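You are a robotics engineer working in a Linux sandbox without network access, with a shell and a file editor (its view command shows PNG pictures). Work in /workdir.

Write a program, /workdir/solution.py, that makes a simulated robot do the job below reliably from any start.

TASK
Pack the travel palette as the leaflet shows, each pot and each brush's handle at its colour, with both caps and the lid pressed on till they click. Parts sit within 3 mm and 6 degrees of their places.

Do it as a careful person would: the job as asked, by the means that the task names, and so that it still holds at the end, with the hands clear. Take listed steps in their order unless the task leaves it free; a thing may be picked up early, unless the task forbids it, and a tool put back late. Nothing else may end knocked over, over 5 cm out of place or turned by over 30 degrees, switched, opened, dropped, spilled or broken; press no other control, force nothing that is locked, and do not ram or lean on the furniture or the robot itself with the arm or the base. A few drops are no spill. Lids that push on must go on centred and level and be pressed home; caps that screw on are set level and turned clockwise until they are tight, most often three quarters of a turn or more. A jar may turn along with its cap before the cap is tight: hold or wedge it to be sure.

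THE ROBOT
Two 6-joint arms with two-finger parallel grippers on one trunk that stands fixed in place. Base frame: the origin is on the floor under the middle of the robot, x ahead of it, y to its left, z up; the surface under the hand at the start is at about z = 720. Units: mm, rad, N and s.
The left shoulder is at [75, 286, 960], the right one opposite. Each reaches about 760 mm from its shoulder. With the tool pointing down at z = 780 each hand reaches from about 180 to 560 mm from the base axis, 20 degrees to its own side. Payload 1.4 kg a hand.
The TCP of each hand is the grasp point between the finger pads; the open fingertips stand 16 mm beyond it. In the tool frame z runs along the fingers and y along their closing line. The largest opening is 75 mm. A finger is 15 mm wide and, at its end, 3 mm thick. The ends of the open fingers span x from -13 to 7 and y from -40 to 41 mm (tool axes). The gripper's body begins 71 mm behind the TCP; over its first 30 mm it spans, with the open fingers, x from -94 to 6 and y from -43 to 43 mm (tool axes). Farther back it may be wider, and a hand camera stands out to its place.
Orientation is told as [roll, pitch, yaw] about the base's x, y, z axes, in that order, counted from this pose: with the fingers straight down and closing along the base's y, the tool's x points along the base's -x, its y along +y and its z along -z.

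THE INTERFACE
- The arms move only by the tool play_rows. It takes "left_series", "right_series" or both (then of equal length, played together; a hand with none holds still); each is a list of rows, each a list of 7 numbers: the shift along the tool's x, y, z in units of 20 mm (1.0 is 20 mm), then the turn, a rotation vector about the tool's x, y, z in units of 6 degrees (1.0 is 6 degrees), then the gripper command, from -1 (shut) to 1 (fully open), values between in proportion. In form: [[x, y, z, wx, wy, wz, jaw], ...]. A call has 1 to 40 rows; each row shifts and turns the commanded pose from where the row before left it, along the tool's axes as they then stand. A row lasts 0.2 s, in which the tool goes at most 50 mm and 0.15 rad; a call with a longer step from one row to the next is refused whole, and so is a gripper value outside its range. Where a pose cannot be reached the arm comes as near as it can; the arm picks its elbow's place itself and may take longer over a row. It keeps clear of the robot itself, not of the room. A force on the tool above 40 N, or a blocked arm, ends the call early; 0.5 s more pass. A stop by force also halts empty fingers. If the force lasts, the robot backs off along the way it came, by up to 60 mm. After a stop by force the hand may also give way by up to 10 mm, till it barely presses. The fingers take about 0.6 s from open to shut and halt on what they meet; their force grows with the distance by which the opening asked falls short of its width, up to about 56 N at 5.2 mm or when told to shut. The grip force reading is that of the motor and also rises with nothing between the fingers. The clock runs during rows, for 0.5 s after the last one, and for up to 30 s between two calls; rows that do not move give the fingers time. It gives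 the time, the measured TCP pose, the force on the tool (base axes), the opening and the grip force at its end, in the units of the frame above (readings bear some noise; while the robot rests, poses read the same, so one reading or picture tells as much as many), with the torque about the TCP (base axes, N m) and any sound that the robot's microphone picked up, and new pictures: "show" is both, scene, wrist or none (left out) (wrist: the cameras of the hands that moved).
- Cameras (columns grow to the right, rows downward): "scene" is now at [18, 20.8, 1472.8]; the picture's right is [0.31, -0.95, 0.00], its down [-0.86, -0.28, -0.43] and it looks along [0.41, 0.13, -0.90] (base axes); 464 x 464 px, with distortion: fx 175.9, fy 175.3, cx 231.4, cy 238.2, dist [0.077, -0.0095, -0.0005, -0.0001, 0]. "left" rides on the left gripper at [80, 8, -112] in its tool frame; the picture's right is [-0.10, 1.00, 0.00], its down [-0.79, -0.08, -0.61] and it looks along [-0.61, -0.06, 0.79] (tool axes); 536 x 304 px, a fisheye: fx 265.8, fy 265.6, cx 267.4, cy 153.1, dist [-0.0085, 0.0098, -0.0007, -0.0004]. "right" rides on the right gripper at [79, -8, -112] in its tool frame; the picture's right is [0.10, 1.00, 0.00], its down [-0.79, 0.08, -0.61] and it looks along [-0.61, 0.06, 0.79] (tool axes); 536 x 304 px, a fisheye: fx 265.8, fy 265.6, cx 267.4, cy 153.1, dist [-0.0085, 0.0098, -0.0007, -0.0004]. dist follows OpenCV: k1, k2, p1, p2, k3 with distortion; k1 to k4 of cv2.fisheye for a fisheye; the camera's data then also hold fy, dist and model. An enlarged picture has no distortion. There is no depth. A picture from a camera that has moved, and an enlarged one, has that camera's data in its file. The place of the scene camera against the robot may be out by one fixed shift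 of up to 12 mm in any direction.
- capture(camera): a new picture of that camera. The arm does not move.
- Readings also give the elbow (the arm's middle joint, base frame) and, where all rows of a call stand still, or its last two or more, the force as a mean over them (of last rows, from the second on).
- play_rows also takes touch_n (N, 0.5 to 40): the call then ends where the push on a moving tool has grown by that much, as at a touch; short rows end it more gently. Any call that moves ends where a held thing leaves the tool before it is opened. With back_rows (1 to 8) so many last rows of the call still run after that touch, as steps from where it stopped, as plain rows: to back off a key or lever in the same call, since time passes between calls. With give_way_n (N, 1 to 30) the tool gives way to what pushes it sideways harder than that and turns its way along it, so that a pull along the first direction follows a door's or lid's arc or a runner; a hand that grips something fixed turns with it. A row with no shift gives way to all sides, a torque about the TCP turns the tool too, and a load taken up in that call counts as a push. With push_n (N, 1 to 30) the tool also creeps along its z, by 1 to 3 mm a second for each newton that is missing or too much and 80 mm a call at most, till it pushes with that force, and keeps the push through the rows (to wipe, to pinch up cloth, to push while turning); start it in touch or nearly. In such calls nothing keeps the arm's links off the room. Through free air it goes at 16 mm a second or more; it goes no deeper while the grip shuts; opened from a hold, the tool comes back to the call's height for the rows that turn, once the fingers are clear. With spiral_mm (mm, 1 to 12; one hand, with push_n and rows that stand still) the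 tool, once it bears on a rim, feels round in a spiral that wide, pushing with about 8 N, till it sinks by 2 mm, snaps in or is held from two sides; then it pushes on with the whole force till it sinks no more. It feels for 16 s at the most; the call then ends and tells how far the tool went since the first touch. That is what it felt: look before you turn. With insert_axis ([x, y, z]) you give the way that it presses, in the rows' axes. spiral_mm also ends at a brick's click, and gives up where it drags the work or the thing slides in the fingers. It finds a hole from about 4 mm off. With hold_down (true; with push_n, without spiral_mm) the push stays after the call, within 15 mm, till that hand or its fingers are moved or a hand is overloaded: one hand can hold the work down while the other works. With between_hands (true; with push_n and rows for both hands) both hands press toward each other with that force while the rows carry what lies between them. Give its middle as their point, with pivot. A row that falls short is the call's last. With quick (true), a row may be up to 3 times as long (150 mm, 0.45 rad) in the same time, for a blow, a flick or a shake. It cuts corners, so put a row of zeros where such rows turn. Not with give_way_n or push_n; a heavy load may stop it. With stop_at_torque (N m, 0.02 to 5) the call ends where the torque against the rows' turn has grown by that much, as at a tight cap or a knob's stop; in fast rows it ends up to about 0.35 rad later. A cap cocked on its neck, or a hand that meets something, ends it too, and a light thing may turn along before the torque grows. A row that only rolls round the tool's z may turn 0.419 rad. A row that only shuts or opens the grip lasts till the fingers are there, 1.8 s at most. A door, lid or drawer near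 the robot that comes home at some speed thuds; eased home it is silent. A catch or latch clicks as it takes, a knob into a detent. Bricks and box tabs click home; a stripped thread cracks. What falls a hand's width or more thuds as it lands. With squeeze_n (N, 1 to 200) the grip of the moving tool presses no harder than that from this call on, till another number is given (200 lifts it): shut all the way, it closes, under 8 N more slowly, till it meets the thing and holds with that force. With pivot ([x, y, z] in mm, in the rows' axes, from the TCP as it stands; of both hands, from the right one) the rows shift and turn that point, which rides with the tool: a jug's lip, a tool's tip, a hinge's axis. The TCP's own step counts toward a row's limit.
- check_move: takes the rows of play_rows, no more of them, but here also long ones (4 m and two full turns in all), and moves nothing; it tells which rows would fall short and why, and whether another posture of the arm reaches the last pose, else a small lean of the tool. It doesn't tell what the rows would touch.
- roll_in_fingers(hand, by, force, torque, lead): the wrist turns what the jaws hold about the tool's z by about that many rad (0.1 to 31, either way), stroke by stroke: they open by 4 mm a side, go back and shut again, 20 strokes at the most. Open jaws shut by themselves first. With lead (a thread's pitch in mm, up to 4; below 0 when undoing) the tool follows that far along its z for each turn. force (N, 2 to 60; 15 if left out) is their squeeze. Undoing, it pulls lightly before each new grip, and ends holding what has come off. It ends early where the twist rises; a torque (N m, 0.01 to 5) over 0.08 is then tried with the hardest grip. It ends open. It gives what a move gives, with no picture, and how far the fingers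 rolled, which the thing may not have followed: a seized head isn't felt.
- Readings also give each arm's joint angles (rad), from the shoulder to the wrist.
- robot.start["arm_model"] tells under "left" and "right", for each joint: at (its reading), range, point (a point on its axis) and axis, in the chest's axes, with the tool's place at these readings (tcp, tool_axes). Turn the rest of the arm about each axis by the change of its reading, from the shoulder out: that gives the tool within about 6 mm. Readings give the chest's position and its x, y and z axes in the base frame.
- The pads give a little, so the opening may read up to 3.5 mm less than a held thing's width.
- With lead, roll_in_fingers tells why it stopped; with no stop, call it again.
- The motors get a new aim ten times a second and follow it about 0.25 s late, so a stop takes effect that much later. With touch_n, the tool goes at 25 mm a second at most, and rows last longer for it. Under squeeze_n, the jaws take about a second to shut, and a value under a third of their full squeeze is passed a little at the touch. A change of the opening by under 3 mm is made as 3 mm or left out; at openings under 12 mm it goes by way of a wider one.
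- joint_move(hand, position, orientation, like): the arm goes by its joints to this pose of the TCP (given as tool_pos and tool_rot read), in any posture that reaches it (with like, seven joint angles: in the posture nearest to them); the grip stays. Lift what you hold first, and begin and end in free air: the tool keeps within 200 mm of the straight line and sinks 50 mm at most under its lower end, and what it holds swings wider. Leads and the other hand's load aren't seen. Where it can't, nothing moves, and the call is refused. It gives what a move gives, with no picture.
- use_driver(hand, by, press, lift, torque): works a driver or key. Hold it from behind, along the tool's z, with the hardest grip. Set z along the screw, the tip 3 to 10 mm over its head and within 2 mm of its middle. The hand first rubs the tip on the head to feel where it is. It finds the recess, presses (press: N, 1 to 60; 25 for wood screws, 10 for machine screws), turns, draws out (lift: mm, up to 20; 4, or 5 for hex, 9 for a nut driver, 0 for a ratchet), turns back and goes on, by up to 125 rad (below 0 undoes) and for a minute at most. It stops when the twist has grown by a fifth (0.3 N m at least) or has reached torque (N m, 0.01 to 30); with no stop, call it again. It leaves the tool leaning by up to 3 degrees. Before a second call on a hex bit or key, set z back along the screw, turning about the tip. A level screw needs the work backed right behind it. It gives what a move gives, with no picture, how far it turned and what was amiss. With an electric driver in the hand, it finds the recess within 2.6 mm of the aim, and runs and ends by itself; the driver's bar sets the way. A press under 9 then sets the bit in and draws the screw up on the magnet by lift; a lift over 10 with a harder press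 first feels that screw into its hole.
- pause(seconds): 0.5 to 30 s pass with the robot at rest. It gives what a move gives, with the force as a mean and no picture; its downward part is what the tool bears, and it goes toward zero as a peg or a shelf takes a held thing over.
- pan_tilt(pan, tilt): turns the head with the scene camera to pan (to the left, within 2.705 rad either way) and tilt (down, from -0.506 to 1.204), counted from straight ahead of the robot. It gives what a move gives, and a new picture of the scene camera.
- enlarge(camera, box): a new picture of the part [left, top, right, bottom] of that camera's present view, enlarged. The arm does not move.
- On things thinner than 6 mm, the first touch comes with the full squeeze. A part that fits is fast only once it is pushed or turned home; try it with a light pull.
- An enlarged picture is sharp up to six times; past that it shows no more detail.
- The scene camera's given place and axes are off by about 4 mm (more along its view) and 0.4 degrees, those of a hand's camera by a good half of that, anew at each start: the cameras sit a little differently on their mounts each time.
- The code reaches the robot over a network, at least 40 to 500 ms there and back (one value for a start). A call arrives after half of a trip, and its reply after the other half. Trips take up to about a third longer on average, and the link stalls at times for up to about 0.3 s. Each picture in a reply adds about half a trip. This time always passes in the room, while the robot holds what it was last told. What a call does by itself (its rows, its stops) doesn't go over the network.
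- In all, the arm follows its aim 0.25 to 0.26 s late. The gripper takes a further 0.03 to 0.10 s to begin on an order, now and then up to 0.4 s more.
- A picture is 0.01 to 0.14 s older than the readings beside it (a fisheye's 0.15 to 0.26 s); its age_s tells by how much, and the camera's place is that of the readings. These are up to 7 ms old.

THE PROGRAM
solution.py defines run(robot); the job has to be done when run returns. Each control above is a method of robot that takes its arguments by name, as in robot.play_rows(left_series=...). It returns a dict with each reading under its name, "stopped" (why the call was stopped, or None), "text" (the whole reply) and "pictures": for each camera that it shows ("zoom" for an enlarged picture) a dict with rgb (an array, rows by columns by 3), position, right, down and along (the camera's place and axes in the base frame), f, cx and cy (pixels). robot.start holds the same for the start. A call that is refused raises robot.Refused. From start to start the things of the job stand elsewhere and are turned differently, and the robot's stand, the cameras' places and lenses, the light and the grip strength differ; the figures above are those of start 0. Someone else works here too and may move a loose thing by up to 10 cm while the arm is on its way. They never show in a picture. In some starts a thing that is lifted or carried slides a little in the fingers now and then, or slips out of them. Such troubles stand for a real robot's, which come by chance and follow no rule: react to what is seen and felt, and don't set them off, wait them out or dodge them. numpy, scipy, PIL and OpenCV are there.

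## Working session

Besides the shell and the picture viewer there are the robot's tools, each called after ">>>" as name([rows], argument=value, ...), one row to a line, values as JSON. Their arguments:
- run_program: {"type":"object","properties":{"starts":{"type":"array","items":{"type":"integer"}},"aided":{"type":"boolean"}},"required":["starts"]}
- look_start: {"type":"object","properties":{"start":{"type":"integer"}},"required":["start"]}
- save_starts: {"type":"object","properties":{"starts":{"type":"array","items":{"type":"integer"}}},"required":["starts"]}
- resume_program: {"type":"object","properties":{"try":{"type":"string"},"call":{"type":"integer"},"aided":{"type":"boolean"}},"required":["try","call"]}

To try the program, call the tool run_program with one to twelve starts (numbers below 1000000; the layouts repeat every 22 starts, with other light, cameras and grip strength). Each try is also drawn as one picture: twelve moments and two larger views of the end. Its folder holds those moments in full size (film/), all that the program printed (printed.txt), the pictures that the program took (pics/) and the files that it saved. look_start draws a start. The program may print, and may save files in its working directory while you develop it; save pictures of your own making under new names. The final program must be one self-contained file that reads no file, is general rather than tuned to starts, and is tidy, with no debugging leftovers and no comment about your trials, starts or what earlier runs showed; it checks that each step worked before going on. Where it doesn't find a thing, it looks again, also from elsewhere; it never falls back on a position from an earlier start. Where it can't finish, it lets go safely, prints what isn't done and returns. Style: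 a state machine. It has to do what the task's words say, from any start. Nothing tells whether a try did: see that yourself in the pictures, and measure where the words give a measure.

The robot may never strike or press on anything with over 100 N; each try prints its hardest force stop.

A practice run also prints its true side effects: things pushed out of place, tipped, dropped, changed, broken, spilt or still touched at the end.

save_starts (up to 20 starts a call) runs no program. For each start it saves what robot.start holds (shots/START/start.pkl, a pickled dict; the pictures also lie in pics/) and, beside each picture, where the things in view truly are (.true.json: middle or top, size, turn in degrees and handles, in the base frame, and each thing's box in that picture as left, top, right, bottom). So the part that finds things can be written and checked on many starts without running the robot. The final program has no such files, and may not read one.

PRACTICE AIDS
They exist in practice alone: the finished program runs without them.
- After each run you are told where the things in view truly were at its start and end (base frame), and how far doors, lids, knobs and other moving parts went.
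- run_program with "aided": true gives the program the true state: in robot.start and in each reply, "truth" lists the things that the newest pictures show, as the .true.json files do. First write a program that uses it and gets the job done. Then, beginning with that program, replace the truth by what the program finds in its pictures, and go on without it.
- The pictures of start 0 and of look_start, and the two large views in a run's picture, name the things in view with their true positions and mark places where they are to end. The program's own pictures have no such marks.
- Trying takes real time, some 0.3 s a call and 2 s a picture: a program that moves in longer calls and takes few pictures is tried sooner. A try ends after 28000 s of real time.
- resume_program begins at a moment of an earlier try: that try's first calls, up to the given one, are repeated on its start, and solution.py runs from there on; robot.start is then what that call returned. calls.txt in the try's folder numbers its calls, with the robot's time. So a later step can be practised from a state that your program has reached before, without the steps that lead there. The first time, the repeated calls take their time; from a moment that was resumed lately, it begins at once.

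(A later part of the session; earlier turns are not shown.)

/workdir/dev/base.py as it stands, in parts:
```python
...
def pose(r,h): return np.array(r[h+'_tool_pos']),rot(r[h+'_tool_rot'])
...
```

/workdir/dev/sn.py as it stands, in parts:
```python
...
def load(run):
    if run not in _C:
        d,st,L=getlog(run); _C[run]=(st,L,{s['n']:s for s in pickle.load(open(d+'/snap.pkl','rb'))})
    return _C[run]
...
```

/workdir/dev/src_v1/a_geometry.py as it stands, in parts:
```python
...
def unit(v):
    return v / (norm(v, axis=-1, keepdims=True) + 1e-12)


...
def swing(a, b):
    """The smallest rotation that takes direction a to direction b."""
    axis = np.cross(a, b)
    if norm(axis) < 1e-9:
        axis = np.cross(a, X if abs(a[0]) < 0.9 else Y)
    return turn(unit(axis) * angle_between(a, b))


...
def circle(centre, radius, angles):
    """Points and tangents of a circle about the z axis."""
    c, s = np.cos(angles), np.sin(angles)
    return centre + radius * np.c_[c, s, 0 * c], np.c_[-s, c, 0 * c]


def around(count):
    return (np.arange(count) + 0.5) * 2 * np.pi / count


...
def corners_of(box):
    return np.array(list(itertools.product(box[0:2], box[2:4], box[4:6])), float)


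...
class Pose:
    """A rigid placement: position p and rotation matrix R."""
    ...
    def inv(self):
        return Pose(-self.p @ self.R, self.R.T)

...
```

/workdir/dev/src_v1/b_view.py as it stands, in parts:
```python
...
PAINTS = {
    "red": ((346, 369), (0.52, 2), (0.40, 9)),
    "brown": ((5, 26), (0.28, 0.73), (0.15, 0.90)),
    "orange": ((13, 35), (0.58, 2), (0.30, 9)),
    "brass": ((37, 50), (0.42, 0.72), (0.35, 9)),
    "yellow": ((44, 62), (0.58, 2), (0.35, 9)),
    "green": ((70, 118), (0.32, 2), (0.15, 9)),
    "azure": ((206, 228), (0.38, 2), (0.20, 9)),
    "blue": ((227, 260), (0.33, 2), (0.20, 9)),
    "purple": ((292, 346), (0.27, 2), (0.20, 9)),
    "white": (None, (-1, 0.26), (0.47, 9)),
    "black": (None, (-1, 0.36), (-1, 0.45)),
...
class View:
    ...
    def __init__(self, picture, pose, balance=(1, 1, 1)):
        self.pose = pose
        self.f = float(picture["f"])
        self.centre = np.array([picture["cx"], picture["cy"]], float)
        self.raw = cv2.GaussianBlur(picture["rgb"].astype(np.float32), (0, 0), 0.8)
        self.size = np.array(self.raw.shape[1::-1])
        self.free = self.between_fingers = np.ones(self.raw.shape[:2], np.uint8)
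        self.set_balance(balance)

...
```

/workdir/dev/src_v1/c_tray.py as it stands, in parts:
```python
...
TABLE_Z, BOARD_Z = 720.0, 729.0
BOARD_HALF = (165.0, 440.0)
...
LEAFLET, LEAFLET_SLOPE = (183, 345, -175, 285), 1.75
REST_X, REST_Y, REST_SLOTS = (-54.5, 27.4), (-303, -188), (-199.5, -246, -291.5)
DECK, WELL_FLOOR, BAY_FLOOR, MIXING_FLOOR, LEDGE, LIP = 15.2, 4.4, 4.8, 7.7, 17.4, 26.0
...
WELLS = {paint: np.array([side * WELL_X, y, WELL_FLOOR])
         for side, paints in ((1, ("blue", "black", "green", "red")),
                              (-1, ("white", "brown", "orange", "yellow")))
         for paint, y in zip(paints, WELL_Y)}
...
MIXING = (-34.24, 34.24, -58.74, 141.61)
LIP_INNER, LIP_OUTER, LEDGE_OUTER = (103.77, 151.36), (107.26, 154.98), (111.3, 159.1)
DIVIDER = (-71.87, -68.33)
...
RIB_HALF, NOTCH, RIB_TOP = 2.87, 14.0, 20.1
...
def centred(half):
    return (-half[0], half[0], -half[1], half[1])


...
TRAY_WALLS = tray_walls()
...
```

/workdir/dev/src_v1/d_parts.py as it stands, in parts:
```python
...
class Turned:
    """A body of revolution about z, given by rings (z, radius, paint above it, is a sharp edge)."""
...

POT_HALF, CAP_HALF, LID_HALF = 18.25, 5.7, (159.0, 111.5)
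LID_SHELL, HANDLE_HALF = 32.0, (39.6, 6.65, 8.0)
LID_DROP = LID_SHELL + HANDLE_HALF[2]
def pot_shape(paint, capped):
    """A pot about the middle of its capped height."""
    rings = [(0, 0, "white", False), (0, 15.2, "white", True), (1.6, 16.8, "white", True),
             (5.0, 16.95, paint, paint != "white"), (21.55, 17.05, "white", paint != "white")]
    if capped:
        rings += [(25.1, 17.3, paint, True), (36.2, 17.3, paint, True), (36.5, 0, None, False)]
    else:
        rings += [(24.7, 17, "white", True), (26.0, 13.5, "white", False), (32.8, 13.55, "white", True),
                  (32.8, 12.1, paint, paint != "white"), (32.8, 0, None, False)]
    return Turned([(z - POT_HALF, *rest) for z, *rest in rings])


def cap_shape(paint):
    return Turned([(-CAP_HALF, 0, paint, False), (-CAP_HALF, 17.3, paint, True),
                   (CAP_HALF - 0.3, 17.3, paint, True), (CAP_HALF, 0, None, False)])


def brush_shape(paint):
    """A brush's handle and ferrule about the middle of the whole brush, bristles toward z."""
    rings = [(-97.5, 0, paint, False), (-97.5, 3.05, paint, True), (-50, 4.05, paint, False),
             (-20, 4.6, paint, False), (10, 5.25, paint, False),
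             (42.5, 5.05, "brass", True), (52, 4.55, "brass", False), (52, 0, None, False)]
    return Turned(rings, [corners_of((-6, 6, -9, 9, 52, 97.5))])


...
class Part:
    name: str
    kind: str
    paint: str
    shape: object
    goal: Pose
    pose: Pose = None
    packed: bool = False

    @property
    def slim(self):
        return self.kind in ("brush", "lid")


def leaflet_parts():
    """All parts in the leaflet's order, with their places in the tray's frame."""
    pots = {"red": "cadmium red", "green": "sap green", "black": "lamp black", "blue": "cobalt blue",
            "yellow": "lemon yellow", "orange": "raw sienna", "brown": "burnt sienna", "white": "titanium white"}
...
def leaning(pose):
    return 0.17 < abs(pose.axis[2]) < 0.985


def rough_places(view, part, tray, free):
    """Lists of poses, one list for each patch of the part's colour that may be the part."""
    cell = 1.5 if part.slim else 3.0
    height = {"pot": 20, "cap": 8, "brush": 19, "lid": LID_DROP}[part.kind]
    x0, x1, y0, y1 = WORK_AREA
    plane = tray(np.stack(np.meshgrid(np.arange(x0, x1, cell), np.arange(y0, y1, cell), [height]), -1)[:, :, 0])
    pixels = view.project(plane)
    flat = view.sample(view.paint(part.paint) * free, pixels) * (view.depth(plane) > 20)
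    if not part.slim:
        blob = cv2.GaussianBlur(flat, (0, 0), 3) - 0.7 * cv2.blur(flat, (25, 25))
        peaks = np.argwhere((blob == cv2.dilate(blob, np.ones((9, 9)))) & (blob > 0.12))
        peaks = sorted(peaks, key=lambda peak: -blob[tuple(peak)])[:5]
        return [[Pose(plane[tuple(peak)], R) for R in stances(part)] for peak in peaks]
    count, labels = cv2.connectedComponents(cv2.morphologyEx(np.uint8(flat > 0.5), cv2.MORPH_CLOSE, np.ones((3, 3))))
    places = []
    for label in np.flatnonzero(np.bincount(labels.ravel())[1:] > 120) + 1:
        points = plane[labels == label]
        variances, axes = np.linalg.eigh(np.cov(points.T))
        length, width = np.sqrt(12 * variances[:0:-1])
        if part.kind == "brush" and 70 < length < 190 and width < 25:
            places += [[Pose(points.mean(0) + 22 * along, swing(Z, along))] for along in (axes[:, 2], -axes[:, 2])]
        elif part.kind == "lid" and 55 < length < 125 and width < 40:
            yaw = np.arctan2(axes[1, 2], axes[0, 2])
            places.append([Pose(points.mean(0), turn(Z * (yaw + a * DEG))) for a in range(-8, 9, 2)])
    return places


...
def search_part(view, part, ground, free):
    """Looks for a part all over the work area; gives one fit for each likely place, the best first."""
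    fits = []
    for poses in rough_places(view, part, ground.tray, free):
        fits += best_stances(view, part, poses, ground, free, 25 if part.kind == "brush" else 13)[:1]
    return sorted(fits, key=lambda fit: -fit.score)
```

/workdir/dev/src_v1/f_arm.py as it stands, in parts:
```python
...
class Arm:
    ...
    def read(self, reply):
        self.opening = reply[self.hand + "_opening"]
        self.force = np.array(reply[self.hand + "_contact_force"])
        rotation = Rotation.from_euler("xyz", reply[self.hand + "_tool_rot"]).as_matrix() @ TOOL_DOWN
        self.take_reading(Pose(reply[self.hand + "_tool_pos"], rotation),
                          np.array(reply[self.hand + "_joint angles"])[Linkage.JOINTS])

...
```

```bash
cd /workdir/dev && cat rp.py sn.py a5.py t10.py mont.py lib.py; ls /workdir /workdir/runs 2>/dev/null | head -80
```

```text
"""replay(run, upto): re-runs a try's own solution.py on its logged replies; returns its globals."""
import glob,pickle,cv2,numpy as np,io,contextlib,sys
from mont import mont,lab
class Stop(BaseException): pass
def getlog(run):
    d=sorted(glob.glob('/workdir/runs/%s'%run))[-1]; st,L=pickle.load(open(d+'/log.pkl','rb'))
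    fs=[f for f in sorted(glob.glob(d+'/pics/*.png'),key=lambda f:int(f.split('/')[-1].split('_')[0])) if '/000_' not in f]
    for l in L:
        if not isinstance(l[2],str):
            for p in l[2]['pictures'].values(): p['file']=fs.pop(0) if fs else None
    return d,st,L
def rd(b):
    im=np.ascontiguousarray(cv2.imread(b['file'])[:,:,::-1]); assert int(im.sum())==b['rgb'],b['file']; return im
def dec(c):
    c=dict(c); c['pictures']={a:{**b,'rgb':rd(b)} for a,b in c['pictures'].items()}; return c
class Fake:
    replay=1
    class Refused(Exception): pass
    def __init__(s,st,L,upto): s.start=st; s.L=L; s.i=0; s.upto=upto
    def __getattr__(s,name):
        def call(**k):
            if s.i>=min(s.upto,len(s.L)): raise Stop
            n,_,c=s.L[s.i]; s.i+=1
            if n!=name: print('DIVERGED at',s.i,n,name,file=sys.stderr); raise Stop
            if isinstance(c,str): raise s.Refused(c)
            return dec(c)
        return call
def replay(run,upto=10**9,hook=None,quiet=True,new=False):
    d,st,L=getlog(run); G={'__name__':'sol'}
    src=''.join(open(f).read() for f in sorted(glob.glob('/workdir/dev/src/*.py'))+['/workdir/dev/z_debug.py']) if new else open(d+'/solution.py').read()
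    import types; m=types.ModuleType('sol'); sys.modules['sol']=m; G=m.__dict__
    exec(compile(src,'sol','exec'),G); G['VIEWS']={}; f=Fake(st,L,upto); init=G['View'].__init__
    def vi(s,*a,**k): init(s,*a,**k); s.n=f.i; G['VIEWS'][f.i]=s; [G['VIEWS'].pop(k) for k in list(G['VIEWS'])[:-4]]
    G['View'].__init__=vi; G['FAKE']=f
    if hook: hook(G)
    try:
        with contextlib.redirect_stdout(io.StringIO() if quiet else sys.stdout): G['run'](f)
    except Stop: pass
    return G
def dots(im,px,col=(255,0,0),k=2,r=8):
    for u in px:
        if np.abs(u).max()<1e4: cv2.circle(im,tuple(((u*k+(k-1)/2)*8).astype(int)),r,col,-1,cv2.LINE_AA,3)
    return im
def big(v,k=2,gain=1.3): return cv2.resize(np.clip(v.raw*gain,0,255).astype(np.uint8),None,fx=k,fy=k,interpolation=cv2.INTER_CUBIC)
def pics(run,ns,cols=3,scale=1,gain=1.2):
    d,st,L=getlog(run); mont([lab(list(dec(L[n-1][2])['pictures'].values())[0]['rgb'],str(n)) for n in ns],cols,'m.png',scale=scale,gain=gain)
def looks(run): return [i+1 for i,l in enumerate(getlog(run)[2]) if l[0]=='enlarge']
"""Rebuild wrist views from snap.pkl for offline tests."""
from lib import *
from rp import getlog,dec
class FR:
    class Refused(Exception): pass
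    def __init__(s,st): s.start=st
_C={}
def load(run):
    if run not in _C:
        d,st,L=getlog(run); _C[run]=(st,L,{s['n']:s for s in pickle.load(open(d+'/snap.pkl','rb'))})
    return _C[run]
def PP(x): return None if x is None else Pose(*x)
def state(run,n):
    st,L,S=load(run); s=S[n]; P=Packer(FR(st)); P.tray=PP(s['tray']); P.ground=Ground(P.tray)
    for p,(pose,packed) in zip(P.parts,s['parts']): p.pose,p.packed=PP(pose),packed
    P.part=None if s['part'] is None else P.parts[s['part']]; P.held=PP(s['held'])
    arm=P.arms[s['hand']=='right']; arm.mount=PP(s['mount']); arm.opening=s['opening']; arm.balance=s['balance']; arm.calibrated=s['calibrated']
    arm.reading=PP(s['tool']); arm.q=s['q']; arm.lash=s['lash']; arm.terms=arm.links.error_terms(arm.q[None],arm.lash)[0]
    pic=dec(L[n-1][2])['pictures']['zoom']
    arm.take_reading=lambda *a: None
    class R:
        def enlarge(self,**k): return {'pictures':{'zoom':pic}}
    arm.robot=R(); view=arm.look()
    return P,arm,view,s
def draw(view,part,pose,im=None,col=(255,0,0),k=1):
    im=big(view,k,1.2) if im is None else im
    pts=part.shape.edges(pose,view.pose.p)[0]; return dots(im,view.project(pts),col,k,6)
def truth_of(s,part):
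    for k,t in s['truth'].items():
        if k==part.name or (part.kind=='lid' and 'lid' in k): return t
from rp import *
import sys
np.set_printoptions(precision=1,suppress=True,linewidth=200)
def moved(run,thr=1.5):
    d,st,L=getlog(run); last={}
    for i,(n,k,r) in enumerate(L):
        if isinstance(r,str): continue
        ch=[]
        for t in r.get('truth') or []:
            c=np.array(t['centre']); 
            if t['name'] in last and np.linalg.norm(c-last[t['name']])>thr and 'shirt' not in t['name']: ch.append('%s%s'%(t['name'].replace(' pot','')[-10:],(c-last[t['name']]).astype(int)))
            last[t['name']]=c
        if ch: yield i+1,ch
if __name__=='__main__':
    for n,ch in moved(sys.argv[1]):
        if n>int(sys.argv[2]): print(n,*ch)
from lib import *
import json
class Fake:
    def __init__(s,st): s.start=st
def layout(s):
    T={}
    for f in glob.glob(f'/workdir/shots/{s}/pics/*.true.json'):
        for t in json.load(open(f))['things']: T[t['name']]=t
    c=np.array(T['sable brush']['centre'])+[7,291,0]; c=np.round((c[:2]-[15,30])/50)*50+[15,30]; tray=Pose([*c,729]); parts=leaflet_parts()
    for p in parts:
        x=T.get('travel palette lid' if p.kind=='lid' else p.name)
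        if x is None: assert p.kind=='lid'; x=dict(centre=[c[0],c[1]+315],yaw=0)
        if p.kind=='lid': p.pose=Pose([*x['centre'][:2],769],turn(Z*x['yaw']*DEG))
        elif p.kind=='brush': p.pose=Pose([*x['centre'][:2],749],swing(Z,X))
        elif x['tilt']>80: p.pose=Pose([*x['centre'][:2],737.3],swing(Z,X))
        elif p.kind=='cap': p.pose=Pose(x['centre'],turn(-Y*x['tilt']*DEG))
        else: p.pose=Pose([*x['centre'][:2],x['foot_top_z'][0]+18.25])
    return tray,parts
def yp(P): return '%d/%d'%(np.degrees(np.arctan2(-P.R[0,1],P.R[1,1])),np.degrees(np.arcsin(-P.R[2,0])))
if __name__=='__main__':
  for s in [int(a) for a in sys.argv[1:]]:
    st=pickle.load(open(f'/workdir/shots/{s}/start.pkl','rb')); arms=[Arm(Fake(st),h) for h in('left','right')]; tray,parts=layout(s); g=Ground(tray); out=[]; t0=time.time()
    for p in parts:
        o=p.paint[:3]+p.kind[0]+':'
        for k in range(5):
            m=Planner(arms,g,p,[x for x in parts if x is not p]).plan(tray@p.goal)
            if m is None: o+='NONE'; break
            o+=' %s%s>%s'%(m.arm.hand[0].upper(),yp(m.source@m.grip),yp(m.place@m.grip))+('' if m.final else '@%d,%d'%tuple(m.place.p[:2]))
            p.pose=m.place if m.place.axis[2]<.5 else Pose([*m.place.p[:2],m.place.p[2] if m.final else 729+(18.25 if p.kind=='pot' else 5.7)],m.place.R if p.slim else np.eye(3))
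            if m.final: break
        p.pose=tray@p.goal; out.append(o)
    print(s,tray.p[:2],'%.0fs'%(time.time()-t0),' | '.join(out))
import pickle,sys,cv2,numpy as np,glob
def load(run):
    d=sorted(glob.glob('/workdir/runs/%s*'%run))[-1]; return pickle.load(open(d+'/log.pkl','rb'))
def mont(ims,cols,fn,scale=1,gain=1):
    H=max(i.shape[0] for i in ims);W=max(i.shape[1] for i in ims)
    ims=[np.pad(i,((0,H-i.shape[0]),(0,W-i.shape[1]),(0,0))) for i in ims]
    while len(ims)%cols: ims.append(np.zeros_like(ims[0]))
    g=np.vstack([np.hstack(ims[i:i+cols]) for i in range(0,len(ims),cols)])
    g=np.clip(g*float(gain),0,255).astype(np.uint8)
    cv2.imwrite('/workdir/pics/'+fn,cv2.resize(g[:,:,::-1],None,fx=scale,fy=scale,interpolation=cv2.INTER_CUBIC if scale>=1 else cv2.INTER_AREA))
def lab(im,t):
    im=np.ascontiguousarray(im).copy(); cv2.putText(im,t,(4,14),0,.5,(255,255,0),1); return im
def scat(x,y,xl,yl,title='',size=(260,220),cols=None):
    im=np.full((size[1],size[0],3),255,np.uint8); f=lambda a,b:(int((a-xl[0])/(xl[1]-xl[0])*size[0]),int(size[1]-(b-yl[0])/(yl[1]-yl[0])*size[1]))
    st=10**np.floor(np.log10((yl[1]-yl[0])/2))
    for g in np.arange(np.ceil(yl[0]/st)*st,yl[1],st): cv2.line(im,f(xl[0],g),f(xl[1],g),(225,225,225) if abs(g)>1e-9 else (120,120,120))
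    cv2.line(im,f(0,yl[0]),f(0,yl[1]),(120,120,120)); cv2.rectangle(im,(0,0),(size[0]-1,size[1]-1),0)
    for i,(a,b) in enumerate(zip(x,y)): cv2.circle(im,f(np.clip(a,*xl),np.clip(b,*yl)),2,(200,0,0) if cols is None else tuple(int(v) for v in cols[i]),-1)
    cv2.putText(im,title,(4,14),0,.45,(0,0,200),1); return im
import glob,pickle,time,sys
exec(''.join(open(f).read() for f in sorted(glob.glob('/workdir/dev/src/*.py'))))
from mont import *
np.set_printoptions(precision=2,suppress=True,linewidth=200)
R010=[110,111,114,115,116,117,119,120,124,128,129,130]
def dots(im,px,col=(255,0,0),k=2,r=8):
    for u in px:
        if np.abs(u).max()<1e4: cv2.circle(im,tuple(((u*k+(k-1)/2)*8).astype(int)),r,col,-1,cv2.LINE_AA,3)
    return im
def big(v,k=2,gain=1.3): return cv2.resize(np.clip(v.raw*gain,0,255).astype(np.uint8),None,fx=k,fy=k,interpolation=cv2.INTER_CUBIC)
def tool(r,h): return Pose(r[h+'_tool_pos'],Rotation.from_euler('xyz',r[h+'_tool_rot']).as_matrix()@TOOL_DOWN)
/workdir:
__pycache__
dev
pics
runs
shots
solution.py
start0
tab.py

/workdir/runs:
002_start1
004_start0
005_start0
006_start2
007_start13
007_start2
007_start5
008_start5
009_start5
010_start110
010_start111
010_start114
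010_start115
010_start116
010_start117
010_start119
010_start120
010_start124
010_start128
010_start129
010_start130
011_start13
012_start13
012_start8
012_start9
013_start0
013_start1
013_start10
013_start13
013_start19
013_start20
013_start4
013_start5
013_start7
013_start8
014_start13
015_start13
```

View /workdir/start0/pics/000_scene.png

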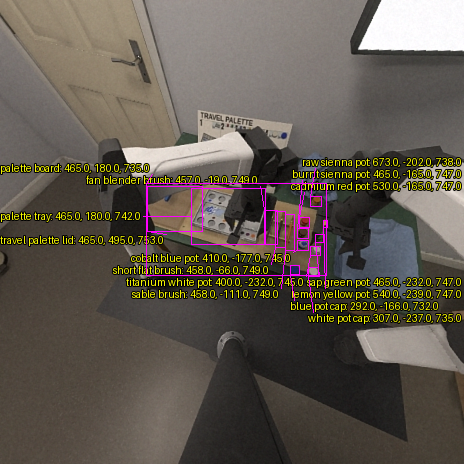

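```bash
cd /workdir && ls runs/013_start0 && head -c 7000 runs/013_start0/debug.txt; cat dev/x2.py | head -60; python - <<'E'
import pickle,numpy as np
st=pickle.load(open('/workdir/shots/0/start.pkl','rb'))
for h in ('left','right'):
    m=st['arm_model'][h]
    for k,v in m.items(): print(h,k,np.round(np.array(v,float),3).tolist() if not isinstance(v,(str,dict)) else v)
E
```

```text
calls.txt
debug.txt
film
film.png
log.pkl
pics
printed.txt
snap.pkl
solution.py
#9 SURVEY tray [472.1 176.8 729. ] []
#10 25s PLAN cadmium red pot right 12/4>48/5 [332.2  -2.5 747.3]
#19 41s PLAN cadmium red pot right -12/4>48/5 [332.2  -2.5 747.3]
  #30 grasp open 33.7 [-0.9  0.   0.6  0.  -0.1  0.1]
  #32 inspect False held [ 1.3 -0.1  5.   0.2  0.2  0.1] to go [ -1.3  -2.  -28.3   0.3   0.2   0.4]
  #35 inspect False held [ 1.3 -0.1  5.   0.3  0.3  0.1] to go [-0.6  0.  -9.6 -0.   0.2 -0.2]
  #44 lower from [-0.2 -0.1 -7.4 -0.1 -0.   0.1] to [ 0.2  0.4 -1.   0.  -0.   0.2] F [-2.  -1.2  2.4]
#50 93s PLAN cadmium red pot left -12/9>36/9 final
#59 108s PLAN cadmium red pot left -12/9>36/9 final
  #68 grasp open 34.1 [-0.9  0.  -0.4  0.  -0.3  0.1]
  #70 inspect True held [-1.2 -0.  -0.6 -0.1 -0.2  0.1] to go [  5.    0.8 -31.7   0.3  -0.5   0.3]
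  #74 inspect True held [-1.2 -0.1 -0.6  0.1 -0.3  0.1] to go [  1.6  -1.3 -10.5  -0.1  -0.2  -0.1]
  #83 lower from [  0.6  -0.3 -14.8  -0.2  -0.1   0.1] to [-0.5  0.3 -0.9 -0.   0.1 -0.1] F [1.9 0.1 3. ]
cadmium red pot: packed [ 1.4  1.1 -0.5] [ 0.3 -2.6  0. ] 0.72 0.57
#89 154s PLAN sap green pot right 12/0>48/0 [332.2  -2.5 747.3]
  #100 grasp open 33.7 [ 0.8  0.   0.3  0.  -0.1 -0.1]
  #102 inspect False held [ 1.4  0.   0.3 -0.2  0.3 -0.1] to go [ -1.8   0.2 -37.9  -0.1  -0.2  -0.1]
  #105 inspect False held [ 1.5 -0.   0.2  0.   0.5 -0.1] to go [-0.5 -0.1 -9.8 -0.1  0.1  0.3]
  #113 lower from [ 1.1  0.7 -5.9  0.3 -0.1  0.1] to [-0.5 -0.1 -1.3 -0.1  0.2  0.1] F [ 0.   0.  -0.3]
#118 199s PLAN sap green pot left -12/4>24/4 final
  #126 grasp open 34.1 [-0.7  0.  -0.6  0.   0.1  0. ]
  #128 inspect True held [-1.2  0.  -0.5 -0.2  0.5  0. ] to go [ -1.3   1.9 -37.1   0.1  -0.4   0.2]
  #132 inspect True held [-1.1  0.1 -0.5 -0.3  0.6  0. ] to go [  0.6   0.2 -14.8   0.1  -0.2  -0.1]
  #144 lower from [ -1.3   0.9 -16.4   0.    0.3  -0.2] to [-0.2  0.  -1.3 -0.   0.2 -0. ] F [0.7 0.3 1.4]
sap green pot: packed [1.1 0.3 0.2] [ 1.2 -0.6 -0. ] 0.66 0.54
#150 248s PLAN lamp black pot right 0/19>48/19 [332.2  -2.5 747.3]
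  #161 grasp open 34.2 [ 0.6 -0.   2.1  0.  -0.1  0. ]
  #163 inspect False held [-0.2 -0.   1.3  0.2 -0.  -0. ] to go [ -2.5   1.7 -36.7   0.3   0.   -0. ]
  #167 inspect False held [-0.  -0.1  1.1  0.3  0.1 -0.1] to go [-0.3 -0.6 -8.1  0.3  0.   0.1]
  #177 lower from [-0.7 -0.4 -8.4 -0.1  0.2  0.1] to [-0.7 -0.9 -1.2 -0.3  0.1 -0. ] F [ 0.9 -0.3  5.6]
#182 299s PLAN lamp black pot left -12/4>0/4 final
  #191 grasp open 33.8 [-0.5 -0.  -2.4  0.   0.1  0.1]
  #193 inspect True held [-1.3  0.  -1.8 -0.4  0.7  0.1] to go [ -0.9   0.7 -36.8  -0.3  -0.4   0.1]
  #197 inspect True held [-1.   0.  -2.3 -0.4  0.7  0.1] to go [  0.7  -0.7 -15.    0.2   0.1  -0.2]
  #208 lower from [  1.8   0.  -11.9  -0.   -0.5   0.1] to [-0.6  0.4 -1.3 -0.1  0.2 -0. ] F [-1.6  0.1  1.5]
lamp black pot: packed [ 1.9  0.1 -0.8] [-0.2 -2.3  0. ] 0.78 0.74
#212 342s PLAN cobalt blue pot left -72/29>-36/29 final
  #223 grasp open 33.0 [ 0.1 -0.   0.7  0.   0.2  0.1]
  #225 inspect True held [ 0.5 -0.   0.6  0.3  1.  -0.1] to go [ -0.9  -3.7 -31.9  -0.4  -1.1  -0. ]
  #229 inspect True held [0.7 0.1 0.4 0.  1.2 0.1] to go [  0.3   1.5 -14.6  -0.2  -0.1   0.1]
  #237 lower from [  0.3   0.7 -14.6  -0.2  -0.2   0.2] to [-0.9  0.3 -1.3  0.1  0.   0.1] F [-0.6  0.7  0.5]
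cobalt blue pot: packed [0.4 0.5 0.6] [ 0.9  0.7 -0. ] 0.59 0.58
#242 392s PLAN lemon yellow pot right 0/19>48/19 final
  #251 grasp open 34.0 [-1.1  0.   0.1  0.  -0.2  0.1]
  #253 inspect True held [-0.9 -0.   0.1  0.2 -0.2  0. ] to go [ -2.3  -0.9 -38.1   0.3   0.2   0.4]
  #257 inspect True held [-0.7 -0.  -0.2  0.2 -0.   0. ] to go [  0.2  -0.2 -15.1  -0.   -0.   -0.1]
  #267 lower from [  0.2  -0.  -14.6  -0.   -0.    0.1] to [-0.2 -0.2 -1.7  0.1 -0.  -0. ] F [1.3 0.4 3. ]
lemon yellow pot: packed [0.6 0.8 0.5] [ 0.5 -0.2 -0. ] 0.69 0.52
#271 434s PLAN raw sienna pot right 12/34>48/34 final
  #279 grasp open 34.1 [-0.8  0.  -1.8  0.   0.   0. ]
  #281 inspect True held [-0.6 -0.1 -1.4  0.2 -0.1 -0.1] to go [  0.   -1.  -33.3   0.5  -0.1  -0.1]
  #285 inspect True held [-0.4 -0.1 -1.7  0.4  0.1 -0.2] to go [  0.4  -0.3 -15.1   0.2   0.1  -0.1]
  #291 lower from [  0.2   0.2 -14.6  -0.   -0.1  -0. ] to [ -0.2  -2.5 -10.2  -0.5   0.5   0.1] F [ 0.2 -0.4  2.6]
  #293 inspect True held [-0.6 -0.1 -1.3  0.4  0.2 -0.2] to go [  2.3   3.8 -14.7   1.   -0.4  -0.2]
  #297 inspect True held [-0.5 -0.1 -1.4  0.4  0.2 -0.3] to go [ -1.9   0.  -17.8   0.    0.1   0.3]
  #307 lower from [ -1.   -1.1 -16.2  -0.2   0.2  -0.3] to [-0.2 -0.8 -2.1 -0.1  0.1  0.1] F [ 0.1 -0.4  4.5]
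raw sienna pot: packed [ 0.4 -0.   1.2] [ 0.1 -0.2  0. ] 0.69 0.33
#311 492s PLAN burnt sienna pot right 12/0>48/0 [332.2  -2.5 747.3]
  #319 grasp open 33.7 [ 0.2 -0.  -1.3 -0.  -0.1  0. ]
  #321 inspect False held [ 0.2 -0.  -1.1  0.2  0.4  0. ] to go [ -1.1  -1.6 -36.7   0.6  -0.2   0.2]
  #325 inspect False held [ 0.2 -0.  -1.2  0.1  0.5  0. ] to go [-1.8 -1.8 -8.1 -0.2  0.2 -0.1]
  #330 lower from [ 0.4  0.3 -8.1  0.1 -0.3 -0.2] to [ 0.1  0.4 -1.9  0.  -0.1  0.1] F [-1.6 -2.   2.2]
#335 533s PLAN burnt sienna pot left -24/0>-12/0 final
  #343 grasp open 33.8 [ 0.9 -0.  -0.1  0.  -0.1 -0.1]
  #345 inspect True held [ 0.1 -0.   0.  -0.2  0.5 -0.1] to go [  1.4   1.4 -34.    0.1  -0.6  -0.1]
  #349 inspect True held [ 0.1 -0.   0.  -0.2  0.5 -0.1] to go [ -0.2   1.1 -15.4   0.1  -0.2   0. ]
  #356 lower from [  0.8  -0.9 -14.1  -0.2  -0.2   0.1] to [ -2.1   0.3 -11.3  -0.2   0.2  -0.3] F [-1.5  1.5  4. ]
  #358 inspect True held [-0.  -0.   0.1 -0.3 -0.  -0.1] to go [  6.5  -1.  -17.9  -0.2  -1.   -0.2]
  #362 inspect True held [ 0.  -0.   0.  -0.3  0.2 -0.1] to go [  0.2   0.7 -17.2   0.2   0.3   0.2]
  #373 lower from [ -0.3   0.3 -13.6   0.   -0.    0. ] to [-1.   0.2 -1.  -0.   0.2  0.1] F [1.2 0.  2.8]
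burnt sienna pot: packed [0.9 0.3 1.3] [ 2.  -1.1  0. ] 0.74 0.54
#378 595s PLAN titanium white pot right 12/0>48/0 [332.2  -2.5 747.3]
  #386 grasp open 32.5 [-0.9 -0.  -1.  -0.  -0.2  0. ]
  #388 inspect False held [-0.5  0.1 -0.6  0.1  0.7  0. ] to go [ -0.8   0.1 -34.7   0.9  -0.7   0.3]
  #391 inspect False held [-0.3  0.  -0.9  0.2  0.7 -0. ] to go [ 0.   0.3 -7.9  0.   0.3 -0. ]
  #400 lower from [-1.  -1.1 -8.2 -0.2  0.1 -0. ] to [ 0.4  0.3 -1.4  0.1 -0.2  0. ] F [-0.7  0.2  1.6]
#405 638s PLAN titanium white pot left -24/9>48/9 final
  #413 grasp open 32.8 [-0.5 -0.  -1.6 -0.   0.1 -0. ]
  #415 inspect True held [-0.4 -0.  -1.1 -0.1  1.2  0. ] to go [ -0.9   1.3 -34.7   1.4  -1.    0.2]
  #419 inspect False held [-0.2 -0.1 -1.2 -0.1  1.2  0. ] to go [  2.3   0.6 -13.8  -0.2  -0.3   0.2]
  #431 lower from [ -0.3   0.2 -14.6   0.1  -0.    0. ] to [-0.2 -0.  -0.8 -0.  -0.  -0. ] F [2.  1.5 5. ]
titanium white pot: packed [-0.2 -1.   0.6] [ 0.1 -0.1  0. ] 0.6 0.25
#436 686s PLAN white pot cap right 12/0>48/0 [332.2  -2.5 734.7]
  #445 grasp open 34.3 [ 0.4 -0.  -1.6 -0.  -0.   0. ]
  #447 inspect False held [-0.  -0.1 -2.1  0.4 -0.1  0. ] to go [ -0.6   3.4 -33.6   1.   -0.1   0.6

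def run(robot):
    rng = np.random.default_rng(1); P = Packer(robot); out = []
    for arm in P.arms: P.stow(arm, "parked")
    for arm in P.arms[::-1]:
        P.call_on(arm) if False else None
        arm.move((Pose([300, arm.side * 440, 930], tool_axes(arm.side * 30 * DEG, 0)), 45))
        k = 0
        while k < (450 if arm.hand == 'right' else 150):
            p = np.array([rng.uniform(130, 340), arm.side * rng.uniform(-250, 350), rng.uniform(745, 900)])
            R = tool_axes(rng.uniform(-np.pi, np.pi), rng.uniform(-50, 50) * DEG)
            q, miss = arm.links.solve(p[None], R[None], rounds=20)
            if miss[0] > 1 or q[0, 2] < 0.4 or np.minimum(q - arm.links.limits[:, 0], arm.links.limits[:, 1] - q).min() < 0.05: continue
            qs = arm.q + np.linspace(0, 1, 17)[1:, None] * (q - arm.q)
            ps, Rs, _, _ = arm.links.chain(qs); last = arm.command; rows = []
            for a, b in zip(ps, Rs):
                step, last = last.inv @ Pose(a, b), Pose(a, b)
                rows.append([float(v) for v in (*step.p / 20, *turn_of(step.R) / (6 * DEG), 1.0 if k % 2 else 0.2)])
            try: r = robot.check_move(**{arm.hand + '_series': rows})
            except robot.Refused as e: r = {'text': 'REFUSED ' + str(e)}
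            out.append((arm.hand, qs, rows[0][6], {a: b for a, b in r.items() if a != 'pictures'})); k += 1
        arm.move((Pose([30, arm.side * 590, 950], tool_axes(arm.side * 90 * DEG, 0)), 45))
    pickle.dump((dict(robot.start), out), open('probe.pkl', 'wb'))
left at [0.752, 0.265, 0.0, 1.452, 1.422, 1.56, 0.75]
left range [[-2.583, 3.019], [-1.536, 2.059], [0.0, 0.0], [0.035, 3.054], [-1.536, 1.536], [0.035, 3.107], [-2.059, 2.059]]
left point [[60.0, 300.0, -40.9], [74.6, 286.3, 0.0], [74.6, 286.3, 0.0], [125.0, 239.1, 254.8], [308.3, 67.5, 278.6], [337.3, 40.4, 204.7], [308.3, 67.0, 169.3]]
left axis [[0.0, 0.0, -1.0], [0.683, 0.73, 0.0], [0.0, 0.0, 0.0], [0.683, 0.73, 0.0], [0.683, 0.73, 0.0], [0.73, -0.683, 0.003], [0.005, 0.01, 1.0]]
left slides [0.0, 0.0, 0.0, 0.0, 0.0, 0.0, 0.0]
left tcp [263.7, 65.9, 38.5]
left tool_axes [[-1.0, 0.003, 0.005], [0.003, 1.0, -0.01], [-0.005, -0.01, -1.0]]
right at [0.438, 0.098, 0.0, 1.644, 1.397, 1.565, 0.439]
right range [[-2.583, 3.019], [-1.536, 2.059], [0.0, 0.0], [0.035, 3.054], [-1.536, 1.536], [0.035, 3.107], [-2.059, 2.059]]
right point [[60.0, -300.0, -40.9], [78.1, -291.5, 0.0], [78.1, -291.5, 0.0], [101.5, -280.6, 262.7], [329.4, -173.9, 280.2], [365.4, -157.1, 206.3], [329.6, -173.6, 170.9]]
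right axis [[0.0, 0.0, 1.0], [-0.424, 0.906, 0.0], [0.0, 0.0, 0.0], [-0.424, 0.906, 0.0], [-0.424, 0.906, 0.0], [-0.906, -0.424, -0.003], [0.0, 0.006, -1.0]]
right slides [0.0, 0.0, 0.0, 0.0, 0.0, 0.0, 0.0]
right tcp [285.6, -172.7, 39.9]
right tool_axes [[-1.0, 0.001, 0.0], [0.001, 1.0, 0.006], [0.0, 0.006, -1.0]]
```

```bash
cd /workdir/dev && python - <<'E'
import pickle,glob,re,collections
C=collections.Counter();K=collections.Counter()
for d in glob.glob('/workdir/runs/01[234]*'):
    try: st,L=pickle.load(open(d+'/log.pkl','rb'))
    except Exception as e: continue
    for n,k,r in L:
        if isinstance(r,str): C['REF '+re.sub(r'[-\d.]+','#',r)[:200]]+=1; continue
        if n!='play_rows': continue
        K.update(r.keys())
        for l in r['text'].split('\n'):
            if re.match(r'(left|right)_|time_s|chest|head',l): continue
            C[(str(r['stopped'])[:30]+' | ' if r['stopped'] else '')+re.sub(r'[-\d.]+','#',l)[:260]]+=1
for a,b in C.most_common(25): print(b,a)
print(K)
print(L[5][2]['left_joint angles'],L[5][2]['left_tool_pos'],L[5][2]['left_tool_rot'])
E
```

```text
1463 left joints allow a turn about the tool's z of: [#, #]
1405 right joints allow a turn about the tool's z of: [#, #]
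21 left hand out of reach, approached as far as the arm can: row # (row #: the arm would meet the robot's body; short by # mm and # rad)
20 right hand out of reach, approached as far as the arm can: row # (row #: the arm would meet the robot's body; short by # mm and # rad)
15 right hand out of reach, approached as far as the arm can: row # (row #: joint # at its end (# is at the shoulder); short by # mm and # rad)
4 left hand out of reach, approached as far as the arm can: row # (row #: the arm can't take that pose from this posture; short by # mm and # rad)
4 heard: snap
2 right hand out of reach, approached as far as the arm can: row # (row #: the arm can't take that pose from this posture; short by # mm and # rad)
2 left hand out of reach, approached as far as the arm can: row # (row #: joint # at its end (# is at the shoulder); short by # mm and # rad)
1 stopped in row 1 (right hand): | right joints allow a turn about the tool's z of: [#, #]
1 stopped in row 1 (right hand): | stopped in row # (right hand): the force on the tool changed by as much as was asked; the commanded pose now lies on the row's line, as far along as the tool got
Counter({'stopped': 2869, 'text': 2869, 'time_s': 2869, 'left_tool_pos': 2869, 'left_tool_rot': 2869, 'left_contact_force': 2869, 'left_moment': 2869, 'left_opening': 2869, 'left_grip_force': 2869, 'left_joint angles': 2869, 'left_elbow': 2869, 'right_tool_pos': 2869, 'right_tool_rot': 2869, 'right_contact_force': 2869, 'right_moment': 2869, 'right_opening': 2869, 'right_grip_force': 2869, 'right_joint angles': 2869, 'right_elbow': 2869, 'chest position': 2869, 'chest axes': 2869, 'head pan, tilt': 2869, 'truth': 2869, 'pictures': 2869, "left joints allow a turn about the tool's z of": 1463, "right joints allow a turn about the tool's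 z of": 1406, 'left_mean force': 438, 'right_mean force': 438, 'right hand out of reach, approached as far as the arm can': 37, 'left hand out of reach, approached as far as the arm can': 27, 'heard': 4, 'stopped in row 1 (right hand)': 1})Traceback (most recent call last):
  File "<stdin>", line 15, in <module>
KeyError: 'left_joint angles'
```

```bash
cd /workdir/dev && python - <<'E'
import re
def sub(f,a,b):
    s=open(f).read(); assert s.count(a)==1,(f,a,s.count(a)); open(f,'w').write(s.replace(a,b))
b='src/b_view.py'
sub(b,'"red": ((346, 369), (0.52, 2), (0.40, 9))','"red": ((346, 367), (0.52, 2), (0.25, 9))')
sub(b,'"brown": ((5, 26), (0.28, 0.73), (0.15, 0.90))','"brown": ((6, 26), (0.28, 0.73), (0.08, 0.90))')
sub(b,'(0.58, 2), (0.30, 9))','(0.58, 2), (0.18, 9))')
sub(b,'"yellow": ((44, 62), (0.58, 2), (0.35, 9))','"yellow": ((44, 62), (0.58, 2), (0.25, 9))')
sub(b,'(0.32, 2), (0.15, 9))','(0.32, 2), (0.10, 9))')
sub(b,'(0.33, 2), (0.20, 9))','(0.33, 2), (0.12, 9))')
sub(b,'(-1, 0.26), (0.47, 9))','(-1, 0.26), (0.40, 9))')
sub(b,'self.free = self.between_fingers = np.ones','self.free = np.ones')
d='src/d_parts.py'
sub(d,'''    rings = [(0, 0, "white", False), (0, 15.2, "white", True), (1.6, 16.8, "white", True),
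             (5.0, 16.95, paint, paint != "white"), (21.55, 17.05, "white", paint != "white")]
    if capped:
        rings += [(25.1, 17.3, paint, True), (36.2, 17.3, paint, True), (36.5, 0, None, False)]
    else:
        rings += [(24.7, 17, "white", True), (26.0, 13.5, "white", False), (32.8, 13.55, "white", True),
                  (32.8, 12.1, paint, paint != "white"), (32.8, 0, None, False)]''',
'''    rings = [(0, 0, "white", False), (0, 15.3, "white", True), (1.6, 16.9, "white", True),
             (5.0, 17.05, paint, paint != "white"), (21.55, 17.15, "white", paint != "white")]
    if capped:
        rings += [(25.1, CAP_RADIUS, paint, True), (36.2, CAP_RADIUS, paint, True), (36.5, 0, None, False)]
    else:
        rings += [(24.7, 17.1, "white", True), (26.0, 13.6, "white", False), (32.8, 13.65, "white", True),
                  (32.8, 12.2, paint, paint != "white"), (32.8, 0, None, False)]''')
sub(d,'''(-CAP_HALF, 17.3, paint, True),
                   (CAP_HALF - 0.3, 17.3, paint, True)''','''(-CAP_HALF, CAP_RADIUS, paint, True),
                   (CAP_HALF - 0.3, CAP_RADIUS, paint, True)''')
sub(d,'POT_HALF, CAP_HALF, LID_HALF = 18.25, 5.7, (159.0, 111.5)','POT_HALF, CAP_HALF, CAP_RADIUS, LID_HALF = 18.25, 5.7, 17.55, (159.0, 111.5)')
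sub(d,'''(42.5, 5.05, "brass", True), (52, 4.55, "brass", False), (52, 0, None, False)]
    return Turned(rings, [corners_of((-6, 6, -9, 9, 52, 97.5))])''','''(45, 5.05, "brass", True), (54, 4.55, "brass", False), (54, 0, None, False)]
    return Turned(rings, [corners_of((-6, 6, -9, 9, 54, 97.5))])''')
sub(d,'''    packed: bool = False
''','''    lost: bool = True
    packed: bool = False
    clicked: bool = False
    troubles: int = 0
''')
sub(d,'''        return self.kind in ("brush", "lid")
''','''        return self.kind in ("brush", "lid")

    @property
    def snaps(self):
        return self.kind in ("cap", "lid")
''')
sub(d,'''        blob = cv2.GaussianBlur(flat, (0, 0), 3) - 0.7 * cv2.blur(flat, (25, 25))
''','''        flat = cv2.morphologyEx(flat, cv2.MORPH_TOPHAT, np.ones((23, 23)))
        blob = cv2.GaussianBlur(flat, (0, 0), 3) - 0.7 * cv2.blur(flat, (25, 25))
''')
sub(d,'[:5]\n','[:8]\n')
E
cat > src/e_ground.py <<'E'
# ---------------------------------------------------------------- heights

class Ground:
    """A map of heights in the world, on a millimetre grid in the board's frame."""
    LOW, SIZE = np.array([-330, -660]), (760, 1320)

    def __init__(self, board, heights):
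        self.board, self.heights, self.grown = board, heights, {}

    @classmethod
    def bare(cls, board, tray):
        """The table, the board, the leaflet, the brush rests and the empty tray."""
        ground = cls(board, np.full(cls.SIZE, TABLE_Z, np.float32))
        ground.fill(board, *centred(BOARD_HALF), 0)
        for x in range(*LEAFLET[:2]):
            ground.fill(board, x, x + 1, *LEAFLET[2:], TABLE_Z - BOARD_Z + (x - LEAFLET[0]) * LEAFLET_SLOPE)
        for x in REST_X:
            ground.fill(board, x - RIB_HALF, x + RIB_HALF, *REST_Y, RIB_TOP + 1)
            for y in REST_SLOTS:
                ground.fill(board, x - RIB_HALF, x + RIB_HALF, y - 6, y + 6, NOTCH + 1)
        ground.fill(tray, -LIP_INNER[0], LIP_INNER[0], DIVIDER[0], LIP_INNER[1], DECK)
        ground.fill(tray, -LIP_INNER[0], LIP_INNER[0], -LIP_INNER[1], DIVIDER[0], BAY_FLOOR)
        ground.fill(tray, *MIXING, MIXING_FLOOR)
        for well in WELLS.values():
            ground.draw(ground.heights, tray(circle(well, 19, around(32))[0]), BOARD_Z + WELL_FLOOR)
        for box in sorted(TRAY_WALLS, key=lambda box: box[5]):
            ground.fill(tray, *box[:4], box[5])
        return ground

    def cells(self, points):
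        index = np.round(self.board.inv(points)[..., :2] - self.LOW).astype(int)
        return np.clip(index[..., 0], 0, self.SIZE[0] - 1), np.clip(index[..., 1], 0, self.SIZE[1] - 1)

    def draw(self, heights, points, z):
        return cv2.fillConvexPoly(heights, cv2.convexHull(np.int32(np.c_[self.cells(points)][:, ::-1])), float(z))

    def fill(self, frame, x0, x1, y0, y1, z):
        self.draw(self.heights, frame(corners_of((x0, x1, y0, y1, 0, 0))), BOARD_Z + z)

    def with_parts(self, parts):
        heights = self.heights.copy()
        for part in parts:
            for points in map(part.pose, part.shape.solids):
                np.maximum(heights, self.draw(np.zeros_like(heights), points, points[:, 2].max()), out=heights)
        return Ground(self.board, heights)

    def under(self, points, margin=0):
        """The greatest height within a margin of each point."""
        if margin not in self.grown:
            disc = cv2.getStructuringElement(cv2.MORPH_ELLIPSE, (2 * margin + 1,) * 2)
            self.grown[margin] = cv2.dilate(self.heights, disc)
        return self.grown[margin][self.cells(points)]

    def uneven(self, point):
        return np.ptp(self.under(circle(point, 18, around(24))[0])) > 4

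    def seat_levels(self, part, places, R):
        """For a level part at each of these places, the heights at which it may rest."""
        if part.kind == "brush":
            floors = self.under(places[:, None] + np.outer(np.arange(-90, 50), R[:, 2])).max(1, keepdims=True)
        elif part.kind == "lid":
            floors = np.percentile(self.under(places[:, None] + part.shape.skin @ R.T), [50, 90], axis=1).T
        else:
            floors = self.under(places[:, None] + circle(0 * Z, 5, around(6))[0])
        return floors + (LID_DROP if part.kind == "lid" else -(part.shape.hull @ R[2]).min())

    def seated(self, part, pose):
        """The nearest pose in which a part rests level on the ground, or None if it seems to lean or hover."""
        axis = unit(pose.axis * ([0, 0, 1] if abs(pose.axis[2]) > 0.5 else [1, 1, 0]))
        R = swing(pose.axis, axis) @ pose.R
        rise = min(self.seat_levels(part, pose.p[None], R)[0] - pose.p[2], key=abs)
        return None if leaning(pose) or abs(rise) > 10 else Pose(pose.p + Z * rise, R)

    def rested(self, part, pose, eye):
        """Slides a part along the line of sight to where it rests on the ground."""
        skin = part.shape.skin @ pose.R.T
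        skin = skin[skin[:, 2] < skin[:, 2].min() + 16]
        levels = np.arange(TABLE_Z, BOARD_Z + 45) - (np.vstack(part.shape.solids) @ pose.R[2]).min()
        places = eye + np.outer((levels - eye[2]) / (pose.p[2] - eye[2]), pose.p - eye)
        points = places[:, None] + skin
        clear = (points[..., 2] > self.under(points) - 0.6).all(1)
        level = clear & (np.abs(self.seat_levels(part, places, pose.R) - levels[:, None]) < 0.7).any(1)
        if level.any() and not leaning(pose):
            return Pose(places[level][np.abs(levels[level] - pose.p[2]).argmin()], pose.R)
        return Pose(places[np.argmax(clear)], pose.R)


E
sed -i 's/rough_places(view, part, ground.tray, free)/rough_places(view, part, ground.board, free)/; s/def rough_places(view, part, tray, free)/def rough_places(view, part, board, free)/; s/    plane = tray(np.stack/    plane = board(np.stack/' src/d_parts.py
python - <<'E'
import pickle
st,L=pickle.load(open('/workdir/runs/013_start0/log.pkl','rb'))
print(L[0][2]['left_joint angles'],L[0][2]['left_tool_pos'],L[0][2]['left_tool_rot'])
for r in ('013_start1',):
    st,L=pickle.load(open('/workdir/runs/%s/log.pkl'%r,'rb'))
    seen=set()
    for n,k,c in L:
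        if isinstance(c,str): continue
        for t in c.get('truth') or []:
            if ('lid' in t['name'] or 'sable' in t['name']) and t['name'] not in seen: seen.add(t['name']); print(t)
E
cat /workdir/runs/013_start0/printed.txt | tail -20 | cut -c1-400
```

```text
[-1.658, 0.236, 0.0, 1.677, 1.225, 1.573, -0.089] [30.2, 588.2, 950.7] [0.002, -0.003, 1.569]
{'name': 'sable brush', 'centre': [408.0, -211.0, 749.0], 'size': [11.0, 11.0, 195.0], 'yaw': -90.0, 'tilt': 90, 'foot_top_z': [742.0, 755.0]}
{'name': 'travel palette lid', 'centre': [389.0, 436.0, 752.0], 'size': [318.0, 223.0, 48.0], 'yaw': -4.0, 'tilt': 3, 'foot_top_z': [720.0, 785.0]}
END calls 671 time 1038 cpu 41 packed 14
```

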